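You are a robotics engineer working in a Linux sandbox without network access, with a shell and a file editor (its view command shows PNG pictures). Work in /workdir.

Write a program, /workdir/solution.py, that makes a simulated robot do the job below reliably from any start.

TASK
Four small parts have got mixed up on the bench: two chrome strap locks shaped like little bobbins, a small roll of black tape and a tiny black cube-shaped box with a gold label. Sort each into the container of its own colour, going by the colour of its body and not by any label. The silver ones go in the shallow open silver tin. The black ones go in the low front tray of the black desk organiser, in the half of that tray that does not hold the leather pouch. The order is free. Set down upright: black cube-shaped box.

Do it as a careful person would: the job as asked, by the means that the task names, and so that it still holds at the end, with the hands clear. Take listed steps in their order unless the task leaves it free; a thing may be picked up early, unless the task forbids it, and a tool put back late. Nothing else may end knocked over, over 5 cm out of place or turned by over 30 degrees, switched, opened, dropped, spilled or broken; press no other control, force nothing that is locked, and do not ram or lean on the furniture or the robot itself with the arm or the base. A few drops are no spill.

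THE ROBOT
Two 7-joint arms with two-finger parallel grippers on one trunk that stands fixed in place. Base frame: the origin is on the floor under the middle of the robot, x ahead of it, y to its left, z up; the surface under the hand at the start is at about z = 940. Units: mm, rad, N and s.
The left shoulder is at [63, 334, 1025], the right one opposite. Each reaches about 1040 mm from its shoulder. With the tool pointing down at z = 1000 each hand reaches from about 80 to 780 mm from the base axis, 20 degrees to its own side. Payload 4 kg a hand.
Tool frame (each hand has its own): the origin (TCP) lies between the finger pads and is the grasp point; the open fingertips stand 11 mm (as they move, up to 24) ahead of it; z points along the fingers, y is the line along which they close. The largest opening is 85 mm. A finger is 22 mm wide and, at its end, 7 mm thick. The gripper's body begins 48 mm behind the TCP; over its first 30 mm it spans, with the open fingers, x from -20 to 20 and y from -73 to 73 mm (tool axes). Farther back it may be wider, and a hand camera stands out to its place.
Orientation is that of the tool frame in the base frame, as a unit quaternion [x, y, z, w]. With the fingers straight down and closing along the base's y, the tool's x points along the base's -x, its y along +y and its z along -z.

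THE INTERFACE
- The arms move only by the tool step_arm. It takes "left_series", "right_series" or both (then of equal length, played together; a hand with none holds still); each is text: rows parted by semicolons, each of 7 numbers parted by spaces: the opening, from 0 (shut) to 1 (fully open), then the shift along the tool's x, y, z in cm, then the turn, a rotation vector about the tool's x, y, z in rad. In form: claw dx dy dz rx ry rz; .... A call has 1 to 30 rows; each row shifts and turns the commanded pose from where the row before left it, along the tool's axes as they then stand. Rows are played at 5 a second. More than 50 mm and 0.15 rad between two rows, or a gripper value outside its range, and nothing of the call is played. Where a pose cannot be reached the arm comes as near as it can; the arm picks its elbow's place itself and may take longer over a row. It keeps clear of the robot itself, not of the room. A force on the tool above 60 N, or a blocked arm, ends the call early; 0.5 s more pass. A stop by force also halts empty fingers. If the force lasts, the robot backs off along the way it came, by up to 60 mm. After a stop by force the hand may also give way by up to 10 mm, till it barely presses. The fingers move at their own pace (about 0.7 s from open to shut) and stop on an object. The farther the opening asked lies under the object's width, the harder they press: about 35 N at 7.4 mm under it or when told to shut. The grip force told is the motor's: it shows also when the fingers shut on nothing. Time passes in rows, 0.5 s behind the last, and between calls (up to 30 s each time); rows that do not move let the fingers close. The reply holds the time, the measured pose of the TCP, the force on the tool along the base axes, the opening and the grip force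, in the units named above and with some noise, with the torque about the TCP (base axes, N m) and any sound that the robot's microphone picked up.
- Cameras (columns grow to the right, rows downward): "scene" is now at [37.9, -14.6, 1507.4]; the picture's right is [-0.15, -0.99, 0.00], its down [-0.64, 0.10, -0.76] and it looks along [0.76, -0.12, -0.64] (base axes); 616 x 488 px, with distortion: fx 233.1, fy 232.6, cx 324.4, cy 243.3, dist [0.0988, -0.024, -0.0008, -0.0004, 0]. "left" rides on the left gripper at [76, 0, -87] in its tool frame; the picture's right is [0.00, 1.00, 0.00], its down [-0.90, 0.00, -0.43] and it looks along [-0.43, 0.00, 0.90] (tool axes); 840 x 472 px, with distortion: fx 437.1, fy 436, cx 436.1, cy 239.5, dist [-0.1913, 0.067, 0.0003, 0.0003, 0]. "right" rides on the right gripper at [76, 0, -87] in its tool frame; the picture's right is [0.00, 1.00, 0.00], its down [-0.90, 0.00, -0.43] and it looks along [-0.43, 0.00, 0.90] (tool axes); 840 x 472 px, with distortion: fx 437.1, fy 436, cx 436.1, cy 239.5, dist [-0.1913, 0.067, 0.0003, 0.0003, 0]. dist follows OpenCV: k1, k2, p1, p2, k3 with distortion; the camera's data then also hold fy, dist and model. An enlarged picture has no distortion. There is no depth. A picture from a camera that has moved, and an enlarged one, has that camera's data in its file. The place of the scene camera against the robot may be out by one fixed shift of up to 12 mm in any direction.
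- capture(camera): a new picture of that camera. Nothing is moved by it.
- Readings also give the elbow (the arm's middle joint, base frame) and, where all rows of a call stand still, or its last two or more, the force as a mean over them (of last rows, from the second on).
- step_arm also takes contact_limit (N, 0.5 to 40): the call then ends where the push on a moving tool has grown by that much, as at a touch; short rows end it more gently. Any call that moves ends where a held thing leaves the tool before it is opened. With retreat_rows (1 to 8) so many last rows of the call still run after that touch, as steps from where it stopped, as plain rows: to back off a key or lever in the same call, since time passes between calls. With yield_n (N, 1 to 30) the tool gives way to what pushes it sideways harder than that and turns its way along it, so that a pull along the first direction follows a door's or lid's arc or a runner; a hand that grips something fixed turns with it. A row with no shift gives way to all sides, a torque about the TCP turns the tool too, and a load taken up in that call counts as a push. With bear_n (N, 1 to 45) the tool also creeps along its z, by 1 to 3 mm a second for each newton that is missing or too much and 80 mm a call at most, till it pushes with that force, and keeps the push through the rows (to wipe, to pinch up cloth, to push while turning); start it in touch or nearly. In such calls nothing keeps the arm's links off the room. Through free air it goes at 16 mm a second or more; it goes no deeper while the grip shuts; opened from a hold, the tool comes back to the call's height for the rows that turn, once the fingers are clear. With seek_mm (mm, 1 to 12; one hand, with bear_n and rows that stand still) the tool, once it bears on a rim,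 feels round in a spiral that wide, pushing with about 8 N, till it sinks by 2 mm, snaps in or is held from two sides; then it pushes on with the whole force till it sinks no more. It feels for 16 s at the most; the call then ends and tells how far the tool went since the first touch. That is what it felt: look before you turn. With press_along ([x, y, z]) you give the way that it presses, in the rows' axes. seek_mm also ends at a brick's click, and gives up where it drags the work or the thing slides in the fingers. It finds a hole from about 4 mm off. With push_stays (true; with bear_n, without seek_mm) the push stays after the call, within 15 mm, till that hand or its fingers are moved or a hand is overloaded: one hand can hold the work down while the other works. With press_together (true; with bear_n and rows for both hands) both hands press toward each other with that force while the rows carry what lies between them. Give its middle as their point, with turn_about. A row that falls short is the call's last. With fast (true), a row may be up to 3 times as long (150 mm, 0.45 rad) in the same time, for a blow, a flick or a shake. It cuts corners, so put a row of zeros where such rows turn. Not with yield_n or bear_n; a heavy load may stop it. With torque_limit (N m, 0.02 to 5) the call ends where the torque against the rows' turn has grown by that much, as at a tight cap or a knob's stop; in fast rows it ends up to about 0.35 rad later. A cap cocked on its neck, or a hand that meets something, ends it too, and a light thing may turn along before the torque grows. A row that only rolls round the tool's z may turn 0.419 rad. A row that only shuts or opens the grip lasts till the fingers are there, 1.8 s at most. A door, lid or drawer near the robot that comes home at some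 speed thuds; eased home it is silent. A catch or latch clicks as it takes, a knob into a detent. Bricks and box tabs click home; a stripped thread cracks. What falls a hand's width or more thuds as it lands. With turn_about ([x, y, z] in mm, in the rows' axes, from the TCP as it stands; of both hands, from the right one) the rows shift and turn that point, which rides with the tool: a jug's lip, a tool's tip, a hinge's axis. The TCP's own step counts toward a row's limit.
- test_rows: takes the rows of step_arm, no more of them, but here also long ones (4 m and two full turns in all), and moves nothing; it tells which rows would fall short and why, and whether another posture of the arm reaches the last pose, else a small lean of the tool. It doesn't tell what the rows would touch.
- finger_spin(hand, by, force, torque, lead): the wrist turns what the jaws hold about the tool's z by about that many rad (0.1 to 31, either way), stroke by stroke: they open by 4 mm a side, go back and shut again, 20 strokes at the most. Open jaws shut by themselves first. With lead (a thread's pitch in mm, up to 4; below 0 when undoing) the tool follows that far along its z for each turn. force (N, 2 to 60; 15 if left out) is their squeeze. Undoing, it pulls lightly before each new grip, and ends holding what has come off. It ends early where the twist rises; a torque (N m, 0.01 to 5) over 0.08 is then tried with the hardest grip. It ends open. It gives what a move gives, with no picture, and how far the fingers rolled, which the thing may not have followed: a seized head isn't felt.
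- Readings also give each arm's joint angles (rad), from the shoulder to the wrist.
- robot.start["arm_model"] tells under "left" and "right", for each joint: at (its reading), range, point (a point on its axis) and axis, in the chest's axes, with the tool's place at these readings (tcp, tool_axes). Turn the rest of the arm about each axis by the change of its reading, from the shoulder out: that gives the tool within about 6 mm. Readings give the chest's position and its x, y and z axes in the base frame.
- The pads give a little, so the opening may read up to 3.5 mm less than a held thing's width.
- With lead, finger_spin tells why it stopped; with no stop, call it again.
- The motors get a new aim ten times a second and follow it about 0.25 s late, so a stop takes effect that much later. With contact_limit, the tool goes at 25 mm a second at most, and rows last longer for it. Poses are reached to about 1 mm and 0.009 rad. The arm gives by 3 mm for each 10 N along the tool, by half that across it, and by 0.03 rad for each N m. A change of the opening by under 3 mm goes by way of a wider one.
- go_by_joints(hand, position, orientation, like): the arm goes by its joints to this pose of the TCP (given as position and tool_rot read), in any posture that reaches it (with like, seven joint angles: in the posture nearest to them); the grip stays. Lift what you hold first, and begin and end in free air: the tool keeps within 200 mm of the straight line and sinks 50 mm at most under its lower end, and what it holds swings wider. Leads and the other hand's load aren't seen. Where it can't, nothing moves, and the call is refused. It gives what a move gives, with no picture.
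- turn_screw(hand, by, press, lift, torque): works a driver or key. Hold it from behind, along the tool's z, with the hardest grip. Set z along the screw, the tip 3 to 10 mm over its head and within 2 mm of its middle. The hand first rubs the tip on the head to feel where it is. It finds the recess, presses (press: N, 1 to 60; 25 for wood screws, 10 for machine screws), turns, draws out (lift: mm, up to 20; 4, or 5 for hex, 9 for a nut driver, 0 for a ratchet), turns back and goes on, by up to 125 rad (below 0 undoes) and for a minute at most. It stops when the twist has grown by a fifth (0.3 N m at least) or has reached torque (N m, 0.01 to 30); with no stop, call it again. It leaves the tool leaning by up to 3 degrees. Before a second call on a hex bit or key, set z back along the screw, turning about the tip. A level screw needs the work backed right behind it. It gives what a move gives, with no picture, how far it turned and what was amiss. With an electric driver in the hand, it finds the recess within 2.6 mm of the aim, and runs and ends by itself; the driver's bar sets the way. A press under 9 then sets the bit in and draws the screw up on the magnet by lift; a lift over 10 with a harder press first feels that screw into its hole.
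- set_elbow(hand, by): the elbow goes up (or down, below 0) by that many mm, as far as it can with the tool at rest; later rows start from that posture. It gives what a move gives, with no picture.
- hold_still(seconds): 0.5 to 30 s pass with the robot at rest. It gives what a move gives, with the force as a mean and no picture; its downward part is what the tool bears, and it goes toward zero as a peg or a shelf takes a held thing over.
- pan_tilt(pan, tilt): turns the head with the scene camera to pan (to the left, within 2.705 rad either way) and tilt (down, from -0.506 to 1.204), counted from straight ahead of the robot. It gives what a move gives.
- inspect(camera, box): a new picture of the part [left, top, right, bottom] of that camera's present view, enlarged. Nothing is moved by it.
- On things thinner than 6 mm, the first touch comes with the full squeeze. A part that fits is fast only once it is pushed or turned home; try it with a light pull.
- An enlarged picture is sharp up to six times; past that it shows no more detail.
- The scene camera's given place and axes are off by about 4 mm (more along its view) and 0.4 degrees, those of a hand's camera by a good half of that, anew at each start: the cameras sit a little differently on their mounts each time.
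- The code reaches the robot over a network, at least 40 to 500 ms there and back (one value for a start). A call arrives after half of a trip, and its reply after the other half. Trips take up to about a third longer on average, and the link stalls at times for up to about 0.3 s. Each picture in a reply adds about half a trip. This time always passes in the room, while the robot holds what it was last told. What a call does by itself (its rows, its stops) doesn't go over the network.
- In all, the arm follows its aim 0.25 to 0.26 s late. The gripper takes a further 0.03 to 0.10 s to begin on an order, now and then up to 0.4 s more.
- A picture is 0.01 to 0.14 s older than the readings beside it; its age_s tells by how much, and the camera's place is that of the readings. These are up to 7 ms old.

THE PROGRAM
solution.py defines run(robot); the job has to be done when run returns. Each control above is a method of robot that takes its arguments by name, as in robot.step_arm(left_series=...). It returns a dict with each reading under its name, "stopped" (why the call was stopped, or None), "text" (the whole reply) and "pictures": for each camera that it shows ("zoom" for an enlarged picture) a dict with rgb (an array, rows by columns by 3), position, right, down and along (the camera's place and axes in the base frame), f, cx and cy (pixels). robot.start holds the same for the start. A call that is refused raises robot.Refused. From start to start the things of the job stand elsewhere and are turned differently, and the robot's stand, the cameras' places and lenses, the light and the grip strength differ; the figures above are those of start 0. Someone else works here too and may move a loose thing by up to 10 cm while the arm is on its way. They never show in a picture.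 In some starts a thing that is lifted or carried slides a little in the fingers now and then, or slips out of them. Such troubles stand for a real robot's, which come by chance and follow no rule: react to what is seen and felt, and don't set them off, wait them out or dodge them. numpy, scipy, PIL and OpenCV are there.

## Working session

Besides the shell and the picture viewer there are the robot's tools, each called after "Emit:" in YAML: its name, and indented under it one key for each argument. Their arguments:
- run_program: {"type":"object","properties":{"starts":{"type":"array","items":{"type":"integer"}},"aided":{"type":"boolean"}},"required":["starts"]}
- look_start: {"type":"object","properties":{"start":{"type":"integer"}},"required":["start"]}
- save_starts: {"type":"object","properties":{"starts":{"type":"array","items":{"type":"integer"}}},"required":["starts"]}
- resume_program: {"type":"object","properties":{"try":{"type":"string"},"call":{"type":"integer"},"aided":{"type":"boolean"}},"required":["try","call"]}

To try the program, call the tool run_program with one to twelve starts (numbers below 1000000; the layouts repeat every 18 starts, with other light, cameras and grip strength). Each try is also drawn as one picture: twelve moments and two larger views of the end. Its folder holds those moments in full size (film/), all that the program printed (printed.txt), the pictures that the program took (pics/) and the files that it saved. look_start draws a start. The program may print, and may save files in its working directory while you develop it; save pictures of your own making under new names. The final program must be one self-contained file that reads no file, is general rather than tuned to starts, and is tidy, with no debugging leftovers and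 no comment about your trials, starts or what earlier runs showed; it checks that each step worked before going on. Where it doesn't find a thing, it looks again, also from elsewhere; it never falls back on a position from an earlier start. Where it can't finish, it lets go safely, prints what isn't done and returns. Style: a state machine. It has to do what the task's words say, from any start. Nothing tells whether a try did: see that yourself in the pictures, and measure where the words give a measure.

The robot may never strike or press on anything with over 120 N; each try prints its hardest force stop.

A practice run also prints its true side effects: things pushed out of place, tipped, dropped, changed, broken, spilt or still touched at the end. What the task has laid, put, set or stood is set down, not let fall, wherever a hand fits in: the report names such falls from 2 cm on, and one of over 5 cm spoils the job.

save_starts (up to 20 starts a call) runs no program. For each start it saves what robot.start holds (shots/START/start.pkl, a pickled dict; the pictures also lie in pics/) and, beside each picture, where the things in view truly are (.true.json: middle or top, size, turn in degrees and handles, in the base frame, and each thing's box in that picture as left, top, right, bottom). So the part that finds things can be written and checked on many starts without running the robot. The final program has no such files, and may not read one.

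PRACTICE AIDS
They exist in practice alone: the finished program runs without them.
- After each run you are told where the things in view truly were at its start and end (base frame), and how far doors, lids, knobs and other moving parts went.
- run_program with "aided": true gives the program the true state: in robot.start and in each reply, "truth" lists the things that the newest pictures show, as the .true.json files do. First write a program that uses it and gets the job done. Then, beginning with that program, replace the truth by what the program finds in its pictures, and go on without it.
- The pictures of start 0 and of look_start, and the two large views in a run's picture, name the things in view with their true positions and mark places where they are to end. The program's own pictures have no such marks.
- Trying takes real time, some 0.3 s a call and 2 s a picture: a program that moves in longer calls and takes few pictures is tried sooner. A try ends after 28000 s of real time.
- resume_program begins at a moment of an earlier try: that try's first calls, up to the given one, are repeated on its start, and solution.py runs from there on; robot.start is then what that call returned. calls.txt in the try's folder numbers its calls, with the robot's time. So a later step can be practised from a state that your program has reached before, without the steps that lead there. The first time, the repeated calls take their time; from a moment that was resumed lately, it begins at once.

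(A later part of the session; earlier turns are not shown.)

```bash
cd /workdir; ls -la . src dev runs; cat src/a_head.py src/b_see.py
```

```text
.:
total 48
drwxr-xr-x  8 agent agent 4096 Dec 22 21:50 .
drwxr-xr-x 22 root  root  4096 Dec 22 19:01 ..
drwxr-xr-x  2 agent agent 4096 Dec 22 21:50 dev
drwxr-xr-x  2 agent agent 4096 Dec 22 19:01 pics
drwxr-xr-x 28 agent agent 4096 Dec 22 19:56 runs
drwxr-xr-x 20 agent agent 4096 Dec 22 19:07 shots
-rw-r--r--  1 agent agent 8541 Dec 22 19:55 solution.py
drwxr-xr-x  2 agent agent 4096 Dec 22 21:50 src
drwxr-xr-x  3 agent agent 4096 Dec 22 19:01 start0
-rw-r--r--  1 agent agent  769 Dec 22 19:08 tab.py

dev:
total 100
drwxr-xr-x 2 agent agent  4096 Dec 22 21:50 .
drwxr-xr-x 8 agent agent  4096 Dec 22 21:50 ..
-rw-r--r-- 1 agent agent  5863 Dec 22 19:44 arm0.py
-rw-r--r-- 1 agent agent  2267 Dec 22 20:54 cal.py
-rw-r--r-- 1 agent agent  1028 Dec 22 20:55 cal2.py
-rw-r--r-- 1 agent agent  1316 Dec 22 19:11 cam.py
-rw-r--r-- 1 agent agent  3031 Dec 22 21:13 chk.py
-rw-r--r-- 1 agent agent  2586 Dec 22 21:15 chk2.py
-rw-r--r-- 1 agent agent  1856 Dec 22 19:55 comp.py
-rw-r--r-- 1 agent agent  1146 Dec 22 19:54 crops.py
-rw-r--r-- 1 agent agent   508 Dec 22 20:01 data.py
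-rw-r--r-- 1 agent agent  2678 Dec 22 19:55 drop.py
-rw-r--r-- 1 agent agent  2819 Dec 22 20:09 ev.py
-rw-r--r-- 1 agent agent   558 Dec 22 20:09 evall.sh
-rw-r--r-- 1 agent agent   584 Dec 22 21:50 evn.py
-rw-r--r-- 1 agent agent  1129 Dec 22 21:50 evs.py
-rw-r--r-- 1 agent agent  1552 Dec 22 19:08 lib0.py
-rw-r--r-- 1 agent agent  1255 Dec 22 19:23 m1.py
-rw-r--r-- 1 agent agent  6595 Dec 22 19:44 proto.py
-rw-r--r-- 1 agent agent 10029 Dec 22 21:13 see.py
-rw-r--r-- 1 agent agent  1624 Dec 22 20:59 tinev.py

runs:
total 112
drwxr-xr-x 28 agent agent 4096 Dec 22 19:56 .
drwxr-xr-x  8 agent agent 4096 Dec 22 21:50 ..
drwxr-xr-x  3 agent agent 4096 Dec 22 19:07 002_start1
drwxr-xr-x  4 agent agent 4096 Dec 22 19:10 003_start0
drwxr-xr-x  4 agent agent 4096 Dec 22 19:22 004_start0
drwxr-xr-x  4 agent agent 4096 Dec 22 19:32 005_start0
drwxr-xr-x  4 agent agent 4096 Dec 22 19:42 006_start1
drwxr-xr-x  4 agent agent 4096 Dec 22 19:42 006_start2
drwxr-xr-x  4 agent agent 4096 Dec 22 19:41 006_start3
drwxr-xr-x  4 agent agent 4096 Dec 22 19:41 006_start4
drwxr-xr-x  4 agent agent 4096 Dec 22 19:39 006_start5
drwxr-xr-x  4 agent agent 4096 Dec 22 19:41 006_start6
drwxr-xr-x  4 agent agent 4096 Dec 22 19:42 006_start7
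drwxr-xr-x  4 agent agent 4096 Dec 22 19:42 006_start8
drwxr-xr-x  4 agent agent 4096 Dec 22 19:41 006_start9
drwxr-xr-x  4 agent agent 4096 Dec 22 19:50 007_start10
drwxr-xr-x  4 agent agent 4096 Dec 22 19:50 007_start11
drwxr-xr-x  4 agent agent 4096 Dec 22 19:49 007_start12
drwxr-xr-x  4 agent agent 4096 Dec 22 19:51 007_start13
drwxr-xr-x  4 agent agent 4096 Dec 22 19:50 007_start14
drwxr-xr-x  4 agent agent 4096 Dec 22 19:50 007_start15
drwxr-xr-x  4 agent agent 4096 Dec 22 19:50 007_start16
drwxr-xr-x  4 agent agent 4096 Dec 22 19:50 007_start17
drwxr-xr-x  4 agent agent 4096 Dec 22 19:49 007_start21
drwxr-xr-x  4 agent agent 4096 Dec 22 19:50 007_start22
drwxr-xr-x  4 agent agent 4096 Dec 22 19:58 008_start0
drwxr-xr-x  4 agent agent 4096 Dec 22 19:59 008_start13
drwxr-xr-x  4 agent agent 4096 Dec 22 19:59 008_start3

src:
total 40
drwxr-xr-x 2 agent agent  4096 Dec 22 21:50 .
drwxr-xr-x 8 agent agent  4096 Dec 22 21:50 ..
-rw-r--r-- 1 agent agent  3930 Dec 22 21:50 a_head.py
-rw-r--r-- 1 agent agent 17515 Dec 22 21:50 b_see.py
-rw-r--r-- 1 agent agent  7643 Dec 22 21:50 c_arm.py
"""Sort the strap locks into the tin, and the tape and the box into the organiser's front tray.

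Things are found by fitting their outlines to the hand cameras' pictures. A state machine
(class Job) takes one part at a time through approach, grasp, carry, set down and verify.
Lengths are in mm and angles in rad, in the robot's base frame.
"""
from collections import Counter, namedtuple
from enum import Enum, auto
from functools import partial

import cv2
import numpy as np
from scipy.spatial.transform import Rotation

BENCH = 940.0
UP = np.array([0.0, 0.0, 1.0])
rad = np.radians


# ---------------------------------------------------------------- geometry

def wrap(angle, period=2 * np.pi):
    return (angle + period / 2) % period - period / 2


def ramp(value, zero, one):
    """0 at `zero`, 1 at `one`, linear in between."""
    return np.clip((value - zero) / (one - zero), 0, 1)


def apart(a, b):
    """Distance between two points as seen from above."""
    return float(np.hypot(a[0] - b[0], a[1] - b[1]))


def turned(yaw):
    c, s = np.cos(yaw), np.sin(yaw)
    return np.array([[c, -s, 0], [s, c, 0], [0, 0, 1]])


def block(xs, ys, zs):
    """All points with these coordinates."""
    return np.stack(np.meshgrid(xs, ys, zs, indexing='ij'), -1).reshape(-1, 3).astype(float)


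def grid(half, step):
    """A level square of offsets round the origin."""
    line = np.arange(-half, half + step / 2, step)
    return block(line, line, [0])


def rings(radius, *heights):
    angles = np.arange(24) * np.pi / 12
    return np.vstack([np.c_[radius * np.cos(angles), radius * np.sin(angles), np.full(24, z)]
                      for z in heights])


def spaced(corners, count):
    """Evenly spaced points along a closed polygon."""
    corners = np.vstack([corners, corners[:1]])
    run = np.r_[0, np.cumsum(np.linalg.norm(np.diff(corners, axis=0), axis=1))]
    stops = np.arange(count) * run[-1] / count
    return np.column_stack([np.interp(stops, run, column) for column in corners.T])


def oblong(half_x, half_y, radius, height, count):
    """A level loop in the form of a rectangle with round corners."""
    corner = rings(radius, height)
    return spaced(corner + np.sign(corner.round(6)) * [half_x - radius, half_y - radius, 0], count)


def toppled(pieces, angle):
    """A model after falling over toward its x axis."""
    middle = UP * np.vstack(pieces)[:, 2].max() / 2
    pieces = [Rotation.from_rotvec([0, angle, 0]).apply(piece - middle) for piece in pieces]
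    return [piece - UP * np.vstack(pieces)[:, 2].min() for piece in pieces]


def tip_ahead(opening):
    """How far the fingertips stand ahead of the TCP; the fingers swing on parallel links."""
    return np.sqrt(57.15 ** 2 - (opening / 2 - 5.4) ** 2) - 32.4


class Pose(namedtuple('Pose', 'at yaw lean')):
    """A hand pose with the fingers closing along a level line.

    With yaw and lean 0 they point down and close along y; lean swings them toward the yaw.
    """

    @property
    def axes(self):
        c, s = np.cos(self.lean), np.sin(self.lean)
        return turned(self.yaw) @ np.array([[-c, 0, s], [0, 1, 0], [-s, 0, -c]])

    def moved(self, shift):
        return self._replace(at=self.at + shift)

    def raised(self, distance):
        return self.moved(UP * distance)

    def backed(self, distance):
        return self.moved(-self.axes[:, 2] * distance)

    def toward(self, goal, step, turn):
        """Poses on the straight way to goal, at most `step` and `turn` apart."""
        count = np.ceil(max(1, np.linalg.norm(goal.at - self.at) / step,
                            np.hypot(goal.yaw - self.yaw, goal.lean - self.lean) / turn))
        return [Pose(*(a + (b - a) * k for a, b in zip(self, goal)))
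                for k in np.arange(1, count + 1) / count]


def pose_at(x, y, z, yaw_degrees, lean_degrees):
    return Pose(np.array([x, y, z], float), rad(yaw_degrees), rad(lean_degrees))


# ---------------------------------------------------------------- seeing

class View:
    """A hand camera's picture, freed of distortion, and the layers that the scores read.

    clear:  1 where the picture shows the room, 0 outside it and on the hand or its load
    tone:   log brightness, 0 on the bare bench
    warmth: log of red over blue, 0 on the bare bench
    tint:   strength of any colour
    busy:   strength of fine detail
    """

    def __init__(self, picture, hand, opening, loaded):
        axes = np.array([picture['right'], picture['down'], picture['along']], float)
        self.eye, self.along, self.f = np.array(picture['position'], float), axes[2], picture['f']
        lens = np.array([[self.f, 0, picture['cx']], [0, picture['fy'], picture['cy']], [0, 0, 1]])
        rgb = np.asarray(picture['rgb'], np.float32)
        height, width = rgb.shape[:2]
        wider = lens + [[0, 0, width // 10], [0, 0, height // 10], [0, 0, 0]]
        maps = cv2.initUndistortRectifyMap(lens, np.array(picture['dist'], float), None, wider,
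                                           (width + width // 5, height + height // 5), cv2.CV_32FC1)
        self.matrix = wider @ np.c_[axes, -axes @ self.eye]
        self.clear = cv2.remap(np.ones((height, width), np.float32), *maps, cv2.INTER_NEAREST)
        self._hide_hand(hand, opening, loaded)

        rgb = self._blur(cv2.remap(rgb, *maps, cv2.INTER_LINEAR, borderMode=cv2.BORDER_REPLICATE), 0.8)
        logs = np.log(rgb / self._bench_colour(rgb) + 0.04).astype(np.float32)
        self.tone = logs.mean(2)
        self.warmth = logs[..., 0] - logs[..., 2]
        self.tint = np.ptp(self._blur(logs, 1.5), axis=2)
        self.busy = self._blur(abs(self.tone - self._blur(self.tone, 2)), 1.2)
        self._edges = {}

    @staticmethod
    def _blur(layer, sigma):
        return cv2.GaussianBlur(layer, (0, 0), sigma)

    def _hide_hand(self, hand, opening, loaded):
        gap = opening / 2
        pad = block((-12, 12), (gap - 1, gap + 13), (-14, tip_ahead(opening) + 1))
        links = np.vstack([block((-12, 12), (gap, gap + 20), [-2]),
                           block((-17, 17), (gap - 1, gap + 35), [-22]),
                           block((-20, 20), (gap / 2, 64), [-48])])
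        solids = [solid * [1, side, 1] for solid in (pad, links) for side in (1, -1)]
        if loaded:
            solids.append(block((-gap - 4, gap + 4), (-gap - 4, gap + 4), (0, 52)))
        for solid in solids:
            hull = cv2.convexHull(self.project(hand.at + solid @ hand.axes.T))
            cv2.fillConvexPoly(self.clear, hull.astype(np.int32), 0)

    def _bench_colour(self, rgb):
        """The bench is the light, colourless part of the picture."""
        pixels = rgb[self.clear > 0][::17]
        colour = np.ptp(pixels, axis=1) / (pixels.mean(1) + 1)
        grey = pixels[colour <= max(0.27, np.percentile(colour, 20))]
        return np.median(grey[grey.mean(1) >= 0.55 * np.percentile(grey.mean(1), 95)], axis=0) + 1

    def project(self, points):
        seen = points @ self.matrix[:, :3].T + self.matrix[:, 3]
        return (seen[..., :2] / np.maximum(seen[..., 2:], 1)).astype(np.float32)

    @staticmethod
    def read(layer, pixels):
        """A layer's values at a table of pixel places."""
        return cv2.remap(layer, pixels.astype(np.float32), None, cv2.INTER_LINEAR)

    def slant(self, points):
        """Tangent of the angle between the line of sight and the vertical."""
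        offset = points - self.eye
        return np.hypot(offset[..., 0], offset[..., 1]) / -offset[..., 2]

    def loop(self, points):
        """Pixel places and outward normals of a level loop."""
        return self._with_normals(self.project(points), (1, -1))

    def outline(self, points, count):
        """Pixel places and outward normals along the silhouette of a convex solid."""
        return self._with_normals(spaced(cv2.convexHull(self.project(points))[:, 0], count), (-1, 1))

    @staticmethod
    def _with_normals(pixels, handed):
        normals = (np.roll(pixels, 1, 0) - np.roll(pixels, -1, 0))[:, ::-1] * handed
        return pixels, normals / (np.hypot(*normals.T)[:, None] + 1e-6)

    def aligned(self, pixels, normals, blur, faint):
        """1 where a clear edge has these normals, 0 where there is none, -1 where one crosses."""
        blur = max(round(blur), 0.7)
        if blur not in self._edges:
            gx, gy = (cv2.Sobel(self.tone, -1, *order, scale=1 / 8) for order in ((1, 0), (0, 1)))
            self._edges[blur] = self._blur(np.dstack([gx * gx - gy * gy, 2 * gx * gy, gx * gx + gy * gy]), blur)
        straight, diagonal, strength = np.moveaxis(self.read(self._edges[blur], pixels), -1, 0)
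        x, y = normals.T
        return (straight * (x * x - y * y) + diagonal * 2 * x * y) / (strength + faint ** 2)

    def bare(self, pixels):
        """1 where the picture shows bare bench."""
        return (ramp(self.read(self.tone, pixels), -1.1, -0.7) * ramp(self.read(self.tint, pixels), 0.3, 0.15)
                * ramp(self.read(self.busy, pixels), 0.05, 0.02))


# A score tells, from 0 to 1, how well a model fits a view. It takes the model's pieces in the
# base frame, and tries them at many shifts (in pixels) at once. `px` is the size of a
# millimetre in pixels; `slack` is how many millimetres an edge may be off.

def saturate(value, half):
    value = np.maximum(value, 0)
    return value / (value + half)


def mean_seen(values, seen, least):
    """Mean over the points in view; it falls off when less than the share `least` is in view."""
    return (values * seen).sum(1) / np.maximum(seen.sum(1), least * seen.shape[1])


def all_round(values, seen, least, sectors=8):
    """Like mean_seen, but low unless all stretches of the outline agree."""
    values, seen = (a.reshape(len(a), sectors, -1).mean(2) for a in (values * seen, seen))
    missing = np.sqrt(mean_seen((1 - values / (seen + 1e-3)) ** 2, seen, 0.01))
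    return np.maximum(1 - missing, 0) * ramp(seen.mean(1), least - 0.25, least)


def surroundings(view, pieces, shifts, px):
    """The share of bare bench just outside a model's silhouette."""
    pixels, normals = view.outline(np.vstack(pieces), 24)
    near, far = (pixels + normals * (gap * px + 3) + shifts for gap in (2, 6))
    even = ramp(abs(view.read(view.tone, near) - view.read(view.tone, far)), 0.45, 0.2)
    grey = ramp(view.read(view.tint, near), 0.3, 0.15)
    return mean_seen(view.bare(far) * even * grey, view.read(view.clear, near) * view.read(view.clear, far), 0.4)


def edge_score(view, pieces, shifts, px, slack):
    """Edges along level loops, whatever lies behind them."""
    pixels, normals = map(np.vstack, zip(*map(view.loop, pieces)))
    pixels = pixels + shifts
    return all_round(view.aligned(pixels, normals, slack * px / 3, 0.02), view.read(view.clear, pixels), 0.8)


def dark_score(view, pieces, shifts, px, slack, count=48):
    """A black silhouette before something lighter."""
    pixels, normals = view.outline(pieces[0], count)
    inner, outer = (pixels + normals * gap * px + shifts for gap in (-slack, slack))
    tone = view.read(view.tone, inner)
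    black = ramp(tone, -0.45, -0.95) * ramp(view.read(view.tint, inner), 0.6, 0.35)
    contrast = saturate(view.read(view.tone, outer) - tone, 0.3)
    return mean_seen(black * contrast, view.read(view.clear, inner) * view.read(view.clear, outer), 0.75)


def box_score(view, pieces, shifts, px, slack):
    """A black box that shows gold where the lid faces the camera, and none on its base."""
    _, lid, base = pieces
    axis, sight = lid.mean(0) - base.mean(0), view.eye - lid.mean(0)
    facing = axis @ sight / np.linalg.norm(axis) / np.linalg.norm(sight)
    pixels = view.project(lid if facing > 0 else base) + shifts
    gold = ramp(view.read(view.warmth, pixels), 0.08, 0.16) * ramp(view.read(view.tone, pixels), -1.5, -1.1)
    wrong = mean_seen(abs(gold - (facing > 0)), view.read(view.clear, pixels), 0.5)
    return dark_score(view, pieces, shifts, px, slack) * (1 - 0.5 * wrong * ramp(abs(facing), 0.1, 0.3))


def label_score(view, pieces, shifts, px, slack):
    """The gold label on the box's black lid."""
    pixels, normals = view.loop(pieces[0])
    inner, outer = (pixels + normals * gap * px + shifts for gap in (-slack, slack))
    contrast = saturate(view.read(view.tone, inner) - view.read(view.tone, outer), 0.3)
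    return all_round(contrast * ramp(view.read(view.warmth, inner), 0, 0.12), view.read(view.clear, inner), 0.9)


def chrome_score(view, pieces, shifts, px, slack):
    """Glinting edges all round each piece."""
    score = 1
    for piece in pieces:
        pixels, normals = view.outline(piece, 16)
        pixels = pixels + shifts
        edges = view.aligned(pixels, normals, slack * px / 3, 0.02)
        glints = saturate(view.read(view.busy, pixels - normals * px) - 0.008, 0.015)
        score = score * all_round(0.7 * edges + 0.3 * glints, view.read(view.clear, pixels), 0.9, 4)
    return score ** (1 / len(pieces))


def lock_score(view, pieces, shifts, px, slack):
    """A chrome thing that is neither black nor coloured, alone on the bench."""
    inner = np.vstack([p - n * px for p, n in (view.outline(piece, 16) for piece in pieces)]) + shifts
    tone, tint = np.sort(view.read(view.tone, inner)), np.sort(view.read(view.tint, inner))
    darkest, middle = tone[:, 3], tone[:, 16]
    silver = ramp(middle - darkest, 1.1, 0.7) * ramp(middle, -1.2, -0.8) * ramp(tint[:, -5], 0.7, 0.45)
    alone = ramp(surroundings(view, pieces, shifts, px), 0.2, 0.8)
    return chrome_score(view, pieces, shifts, px, slack) * silver * alone


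def tin_score(view, pieces, shifts, px, slack):
    """A sharp grey rim round a smooth floor; the far wall is darker than the bench behind it."""
    pixels, normals = view.loop(pieces[0])
    far_side = ((pixels - view.project(pieces[1])) * normals).sum(1) > 0
    floor = (pixels + pixels.mean(0)) / 2 + shifts
    inner, outer = (pixels + normals * gap * px + shifts for gap in (-slack, slack))
    tone = view.read(view.tone, inner)
    step = view.read(view.tone, outer) - tone
    rim = (np.maximum(view.aligned(pixels + shifts, normals, slack * px / 3, 0.04), 0)
           * np.where(far_side, 0.6 + 0.4 * step / (abs(step) + 0.1), 0.8)
           * ramp(tone, -2.1, -1.7) * ramp(view.read(view.tint, inner), 0.6, 0.4))
    rim = all_round(rim, view.read(view.clear, inner) * view.read(view.clear, outer), 0.55)
    tone = view.read(view.tone, floor)
    smooth = mean_seen(ramp(abs(tone - np.roll(tone, 1, 1)), 0.2, 0.08), view.read(view.clear, floor), 0.1)
    return rim * ramp(smooth, 0.3, 0.7) * (0.7 + 0.3 * surroundings(view, pieces, shifts, px))


class Grip(namedtuple('Grip', 'widths opening tip ahead leans every')):
    """How a part is taken: the range of widths it may read, the opening before the grasp, the
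    fingertips' height above its foot and their place ahead of its middle, the leans that suit
    it (degrees), and the angle between two yaws at which the fingers fit it."""


class Shape(namedtuple('Shape', 'kind pieces score least step span turns grip lying', defaults=(None, False))):
    """A thing in one stance: its model, the score and the least of it that counts, the search
    step, and the span of yaws that is tried in so many turns."""

    @property
    def height(self):
        return max(piece[:, 2].max() for piece in self.pieces)

    @property
    def radius(self):
        return max(np.hypot(*piece.T[:2]).max() for piece in self.pieces)


LOCKS, TAPE, BOX, TIN, TRAY = 'strap lock', 'roll of tape', 'box', 'tin', 'organiser'

LOCK_GRIP = Grip((9, 26), 40, 9, 0, (0, 8, 16, 24, 32), rad(15))
TAPE_GRIP = Grip((45, 53), 76, 4, 3, (14, 17, 20), rad(15))
BOX_GRIP = Grip((28, 36), 58, 20, 0, (18, 22, 26, 30), rad(90))

BOX_MODEL = [block((-15.6, 15.6), (-15.6, 15.6), (0, 43.5))] + [
    block((-6, 0, 6), (-6, 0, 6), [z]) for z in (43.5, 0)]

STANDING_LOCK = Shape(LOCKS, [rings(9, 0.5, 5.5), rings(5.4, 22.5, 23.3)], lock_score, 0.44, 2, 0, 1, LOCK_GRIP)
LYING_LOCK = Shape(LOCKS, toppled([rings(9, 0, 5.5), rings(6, 5.5, 23.5)], rad(99)), lock_score, 0.4, 2,
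                   2 * np.pi, 8, LOCK_GRIP._replace(tip=2, opening=44, every=np.pi), True)
LOCKS_IN_TIN = [shape._replace(score=chrome_score, least=0.45) for shape in (STANDING_LOCK, LYING_LOCK)]
FLAT_TAPE = Shape(TAPE, [rings(25, 0, 18)], dark_score, 0.6, 4, 0, 1, TAPE_GRIP)
TAPE_FACE = Shape(TAPE, [rings(25, 18), rings(11, 18)], edge_score, 0.52, 3, 0, 1, TAPE_GRIP)
STANDING_BOX = Shape(BOX, BOX_MODEL, box_score, 0.55, 4, np.pi / 2, 4, BOX_GRIP)
BOX_LABEL = Shape(BOX, [oblong(13, 9, 1, 44, 24)], label_score, 0.58, 3, np.pi, 8, BOX_GRIP)
LYING_BOX = Shape(BOX, toppled(BOX_MODEL, rad(90)), box_score, 0.55, 4, 2 * np.pi, 16,
                  BOX_GRIP._replace(tip=5, leans=(0, 10, 20), every=np.pi), True)
OPEN_TIN = Shape(TIN, [oblong(41.5, 29, 10, z, 48) for z in (19, 0)], tin_score, 0.5, 4, np.pi, 14)
FRONT_TRAY = Shape(TRAY, [block((0, 64), (-156, 156), (0, 49))], partial(dark_score, count=120), 0.38, 4,
                   rad(24), 6)

STANCES = {LOCKS: [STANDING_LOCK, LYING_LOCK], TAPE: [FLAT_TAPE, TAPE_FACE],
           BOX: [STANDING_BOX, BOX_LABEL, LYING_BOX], TIN: [OPEN_TIN]}


class Find(namedtuple('Find', 'score shape at yaw')):
    """A shape at a place; `at` is its foot."""

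    def place(self, local):
        return self.at + np.asarray(local, float) @ turned(self.yaw).T

    def local(self, point):
        return (point - self.at) @ turned(self.yaw)

    @property
    def good(self):
        return self.score >= self.shape.least

    @property
    def merit(self):
        """From one side a lying thing can look like a standing one, which is the likelier."""
        return self.score - 0.08 * self.shape.lying


def best_fit(view, shape, at, yaws, offsets, slack):
    middle = at + UP * np.vstack(shape.pieces)[:, 2].mean()
    shifts = (view.project(middle + offsets) - view.project(middle))[:, None]
    px = view.f / max((middle - view.eye) @ view.along, 50)
    scores = np.array([shape.score(view, [at + piece @ turned(yaw).T for piece in shape.pieces], shifts, px, slack)
                       for yaw in yaws])
    turn, offset = np.unravel_index(scores.argmax(), scores.shape)
    return Find(float(scores[turn, offset]), shape, at + offsets[offset], yaws[turn])


def refine(view, find):
    """The best fit within a few millimetres and degrees of an earlier find."""
    shape = find.shape
    fan = np.linspace(-0.65, 0.65, 5) * shape.span / shape.turns if shape.span else np.zeros(1)
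    for scale, slack in ((1, 2.5), (0.5, 1.8), (0.2, 1.6)):
        step = shape.step * scale / 2
        find = best_fit(view, shape, find.at, find.yaw + fan * scale, grid(3 * step, step), slack)
    return find


def distinct(finds, gap=18):
    """The finds, best first, without those that repeat a better one."""
    kept = []
    for find in sorted(finds, key=lambda find: -find.merit):
        if all(apart(find.at, other.at) > gap for other in kept):
            kept.append(find)
    return kept


def search(view, shape, centre, half):
    """The best fits of a shape in a square round `centre`."""
    cells = centre + grid(max(half - 20, 0), 40)
    detail = cv2.dilate(view.busy * view.clear, np.ones((61, 61), np.uint8))
    cells = cells[(view.read(detail, view.project(cells + UP * 15)[None])[0] > 0.025) & (view.slant(cells) < 1.9)]
    yaws = (np.arange(shape.turns) - shape.turns // 2) * shape.span / shape.turns
    rough = [best_fit(view, shape, cell, yaws, grid(20, shape.step), 3) for cell in cells]
    return distinct(refine(view, find) for find in sorted(rough, key=lambda find: -find.score)[:6])


def confirmed(views, find):
    """A find scored by its two best views, so that a likeness from one side does not count."""
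    body = find.place(np.vstack(find.shape.pieces))
    fits = [refine(view, find) for view in views
            if view.read(view.clear, view.project(body)[None]).mean() > 0.9 and view.slant(find.at) < 1.5]
    fits = sorted(fits, key=lambda fit: -fit.score)[:2]
    if not fits:
        return find._replace(score=0.8 * find.score)
    return fits[0]._replace(score=(fits[0].score + max(fits[-1].score, 0.6 * fits[0].score)) / 2)


class BenchMap:
    """Where the bench has been seen bare, in square cells."""

    CELL = 4
    XS, YS = np.arange(100, 960, CELL), np.arange(-640, 340, CELL)

    def __init__(self):
        self.points = block(self.XS, self.YS, [BENCH]).reshape(len(self.XS), len(self.YS), 3)
        self.bare = np.zeros(self.points.shape[:2], bool)

    def add(self, view):
        pixels = view.project(self.points)
        self.bare |= (view.bare(pixels) * view.read(view.clear, pixels) > 0.6) & (view.slant(self.points) < 1.3)

    def room(self, things, taken):
        """For each cell the distance to the nearest obstacle, once `taken` is out of the way."""
        def under(find, margin):
            return np.linalg.norm(self.points[..., :2] - find.at[:2], axis=2) < find.shape.radius + margin

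        bare = self.bare | under(taken, 8)
        for thing in things:
            bare &= ~under(thing, 0)
        return cv2.distanceTransform(np.pad(bare, 1).astype(np.uint8), cv2.DIST_L2, 5)[1:-1, 1:-1] * self.CELL

    def lookup(self, room, points):
        cells = ((points[:, :2] - self.points[0, 0, :2]) / self.CELL).round().astype(int)
        return room[tuple(np.clip(cells, 0, np.array(room.shape) - 1).T)]
```

```bash
cd /workdir; cat src/c_arm.py; cat dev/evn.py dev/evs.py dev/data.py
```

```text
# ---------------------------------------------------------------- moving

class Setback(Exception):
    """A step did not go as planned."""


class Arm:
    """One arm, moved through lists of poses."""

    FULL_OPENING = 85.0
    TRAVEL_HEIGHT = BENCH + 185

    def __init__(self, robot, side, ready, parked):
        self.robot, self.side, self.ready, self.parked = robot, side, ready, parked
        self.sign = 1 if side == 'left' else -1
        model = robot.start['arm_model'][side]
        shoulder, elbow, wrist = np.array(model['point'])[[1, 3, 5]]
        self.shoulder = shoulder + robot.start['chest position']
        self.upper, self.fore, self.hand = np.linalg.norm(
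            [elbow - shoulder, wrist - elbow, model['tcp'] - wrist], axis=1)
        self.opening = self.FULL_OPENING
        self.trail = []
        self._read(robot.start, 0.0)
        self._aim_here()

    def _read(self, reply, yaw_near):
        self.axes = Rotation.from_quat(reply[f'{self.side}_tool_rot']).as_matrix()
        yaw = yaw_near + wrap(np.arctan2(-self.axes[0, 1], self.axes[1, 1]) - yaw_near)
        lean = np.arctan2(-self.axes[2, 0], -self.axes[2, 2])
        self.pose = Pose(np.array(reply[f'{self.side}_position'], float), yaw, lean)
        self.width = reply[f'{self.side}_gripper_width']
        self.holds = self.width > 5 and reply[f'{self.side}_gripper_force'] > 5

    def _aim_here(self):
        """Rows count from the commanded pose, which is kept here as a place and axes."""
        self.aim = self.pose.at, self.axes

    def _joints(self, pose):
        """The joint angles that reach a pose with the elbow up, and the wrist's place from the shoulder."""
        _, closing, fingers = pose.axes.T
        wrist = pose.at - self.hand * fingers - self.shoulder
        span, azimuth = np.linalg.norm(wrist), np.arctan2(wrist[1], wrist[0])
        rise = np.arccos(np.clip((self.upper ** 2 + span ** 2 - self.fore ** 2) / (2 * self.upper * span), -1, 1))
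        pitch = np.arccos(wrist[2] / span) - rise
        upper = turned(azimuth) @ [np.sin(pitch), 0, np.cos(pitch)]
        fore = wrist - self.upper * upper
        fore /= np.linalg.norm(fore)
        hinge = np.cross(fore, fingers)
        twist = np.arctan2(np.cross(closing, hinge) @ fingers, closing @ hinge)
        twist = self.sign * (pose.yaw - azimuth + wrap(twist - pose.yaw + azimuth))
        elbow, bend = np.arccos(np.clip([upper @ fore, fore @ fingers], -1, 1))
        return np.array([-self.sign * azimuth, pitch, 0, elbow, 0, bend, np.pi - twist]), wrist

    def reaches(self, *poses, swivel=False):
        """Whether the poses are within easy reach; with `swivel` the elbow may help the wrist to roll."""
        for pose in poses:
            joints, wrist = self._joints(pose)
            if not (275 < np.linalg.norm(wrist) < 727 and np.hypot(*wrist[:2]) > 110 and joints[5] < 2
                    and rad(-150) < joints[6] < rad(188 if swivel else 170)):
                return False
        return True

    def within_reach(self, pose):
        """The pose, leaning further if the arm needs that."""
        leaning = [pose._replace(lean=pose.lean + rad(more)) for more in range(0, 19, 2)]
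        return next((each for each in leaning if self.reaches(each, swivel=True)), pose)

    def vantage(self, point):
        """A pose from which the camera sees a point of the bench, or None."""
        azimuth = np.arctan2(*(point - self.shoulder)[1::-1])
        poses = (Pose(point, azimuth + self.sign * rad(turn), rad(lean)).backed(170 / np.cos(rad(lean)))
                 for lean in (0, 10, 20, 30) for turn in (15, 45, 90))
        return next((pose for pose in poses if self.reaches(pose)), None)

    def move(self, *poses, step=45, touch=None):
        """Go through the poses. With `touch` (N), stop at a touch and tell whether there was one."""
        path = [self.pose._replace(at=self.aim[0])]
        for pose in poses:
            path += path[-1].toward(pose, step, 0.13)
        limit = {'contact_limit': touch} if touch else {}
        for first in range(1, len(path), 30):
            part = path[first:first + 30]
            reply = self.robot.step_arm(**self._series(part), **limit)
            here = np.array(reply[f'{self.side}_position'])
            misses = np.linalg.norm([pose.at for pose in part] - here, axis=1)
            arrived = not reply['stopped'] and misses[-1] < 10
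            last = len(part) - 1 if arrived else misses.argmin()
            self._read(reply, part[last].yaw)
            self.trail += part[:last + 1]
            if not arrived or abs(self.pose.yaw - part[-1].yaw) > 0.1:
                self._aim_here()
                if touch and 'as was asked' in (reply['stopped'] or ''):
                    return True
                raise Setback(reply['stopped'] or f'the {self.side} arm fell short')
            self._aim_between(part[-1])
        return False

    def _aim_between(self, goal):
        """Trust the commanded pose more than the noisy reading, without drifting off it."""
        error = Rotation.from_matrix(goal.axes.T @ self.axes).as_rotvec()
        self.aim = goal.at + 0.2 * (self.pose.at - goal.at), goal.axes @ Rotation.from_rotvec(0.2 * error).as_matrix()

    def _series(self, poses):
        (at, axes), rows = self.aim, []
        for pose in poses:
            turn = Rotation.from_matrix(axes.T @ pose.axes).as_rotvec()
            rows.append([self.opening / self.FULL_OPENING, *(axes.T @ (pose.at - at) / 10), *turn])
            at, axes = pose.at, pose.axes
        return {f'{self.side}_series': '; '.join(' '.join(f'{value:.5f}' for value in row) for row in rows)}

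    def _drawn_back(self, pose):
        """The pose drawn back along the fingers toward the travel height, as far as the arm reaches."""
        while pose.at[2] < self.TRAVEL_HEIGHT and self.reaches(pose.backed(10), swivel=True):
            pose = pose.backed(10)
        return pose

    def travel(self, pose, opening=FULL_OPENING):
        """Take the empty hand up, over and down to a pose."""
        if self.is_parked and self.parked is not self.ready:
            self.swing(self.ready)
        self.opening = opening
        self.move(self._drawn_back(self.pose), self._drawn_back(pose), pose)

    def swing(self, pose):
        """Go to a pose high over the bench by the joints, which also sets the posture right."""
        like = np.clip(self._joints(pose)[0], -3.04, 3.04)
        try:
            reply = self.robot.go_by_joints(hand=self.side, position=pose.at.tolist(), like=like.tolist(),
                                            orientation=Rotation.from_matrix(pose.axes).as_quat().tolist())
        except self.robot.Refused:
            self.move(pose)
            return
        self._read(reply, pose.yaw)
        self._aim_here()
        if reply['stopped']:
            raise Setback(reply['stopped'])

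    @property
    def is_parked(self):
        return np.linalg.norm(self.pose.at - self.parked.at) < 20

    def park(self):
        if not self.is_parked:
            self.travel(self.ready)
        if not self.is_parked:
            self.swing(self.parked)

    def grip(self, opening):
        """Set the fingers, wait for them and read the hand."""
        self.opening = float(np.clip(opening, 0, self.FULL_OPENING))
        row = f'{self.opening / self.FULL_OPENING:.4f} 0 0 0 0 0 0'
        self._read(self.robot.step_arm(**{f'{self.side}_series': row}), self.pose.yaw)

    def look(self):
        picture = self.robot.capture(camera=self.side)['pictures'][self.side]
        return View(picture, self.pose, self.width, self.holds)


import sys,time,importlib.util,os
from data import *
from cam import load
import cv2; cv2.setNumThreads(1)
src=''.join(open('/workdir/src/'+n).read() for n in sorted(os.listdir('/workdir/src')) if n.endswith('.py'))
exec(src)
np.set_printoptions(suppress=True,precision=2,linewidth=200)
def view(f):
    at,yaw,lean,w=f['pose']; held=f['tag'].startswith(('held','tin','before','over')) and f['tag']!='tin after'
    return View(load(f['base']),Pose(np.array(at),yaw,lean),min(w,85),held)
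NAMES={LOCKS:'chrome strap lock',TAPE:'roll of black tape',BOX:'black shim box',TIN:'pick tin'}
from evn import *
from multiprocessing import Pool
def job(r):
    fs=[f for f in frames(r) if f['tag'].startswith('survey')]
    if not fs: return ''
    V=[view(f) for f in fs]; o=r[-11:]; t0=time.time()
    for sh in (OPEN_TIN,FLAT_TAPE,STANDING_BOX,STANDING_LOCK):
        F=distinct(confirmed(V,f) for f in distinct(f for v in V for f in search(v,sh,np.array([520,-180,BENCH]),400))[:8])
        if sh is OPEN_TIN: tin=F[0]
        if sh is STANDING_LOCK: F=[f for f in F if (abs(tin.local(f.at))[:2]>[46,34]).any()]
        T=[t['centre'] for f in fs for t in f['truth'] if t['name']==NAMES[sh.kind]]
        o+=' | '+' '.join(f"{f.score:.2f}"+(f"({e:.0f})" if e<20 else 'x') for f in F[:3 if sh.kind==LOCKS else 2] for e in [min(apart(f.at,t) for t in T)])
    return o+f' {time.time()-t0:.0f}s'
if __name__=='__main__':
    v=view(frames(RUNS[0])[1])
    for nm,(uv,n) in (('loop',v.loop(OPEN_TIN.pieces[0]+[300,-200,940])),('ring',v.loop(rings(9,3)+[300,-200,940])),('outline',v.outline(rings(9,3)+[300,-200,940],16))): print(nm,'outward',((uv-uv.mean(0))*n).sum(1).min()>0)
    for o in Pool(2).map(job,RUNS): print(o)
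import json,glob,os,numpy as np
from cam import load
def frames(run):
    L=json.load(open(run+'/truthlog.json'))
    ps=sorted(p[:-4] for p in glob.glob(run+'/pics/*.png') if not os.path.basename(p).startswith('000'))
    assert len(ps)==len(L),(run,len(ps),len(L))
    return [dict(e,base=p,run=run) for e,p in zip(L,ps)]
RUNS=[r for r in sorted(glob.glob('/workdir/runs/00[5678]_start*')) if os.path.exists(r+'/truthlog.json')]
def allframes():
    out=[]
    for r in RUNS: out+=frames(r)
    return out
```

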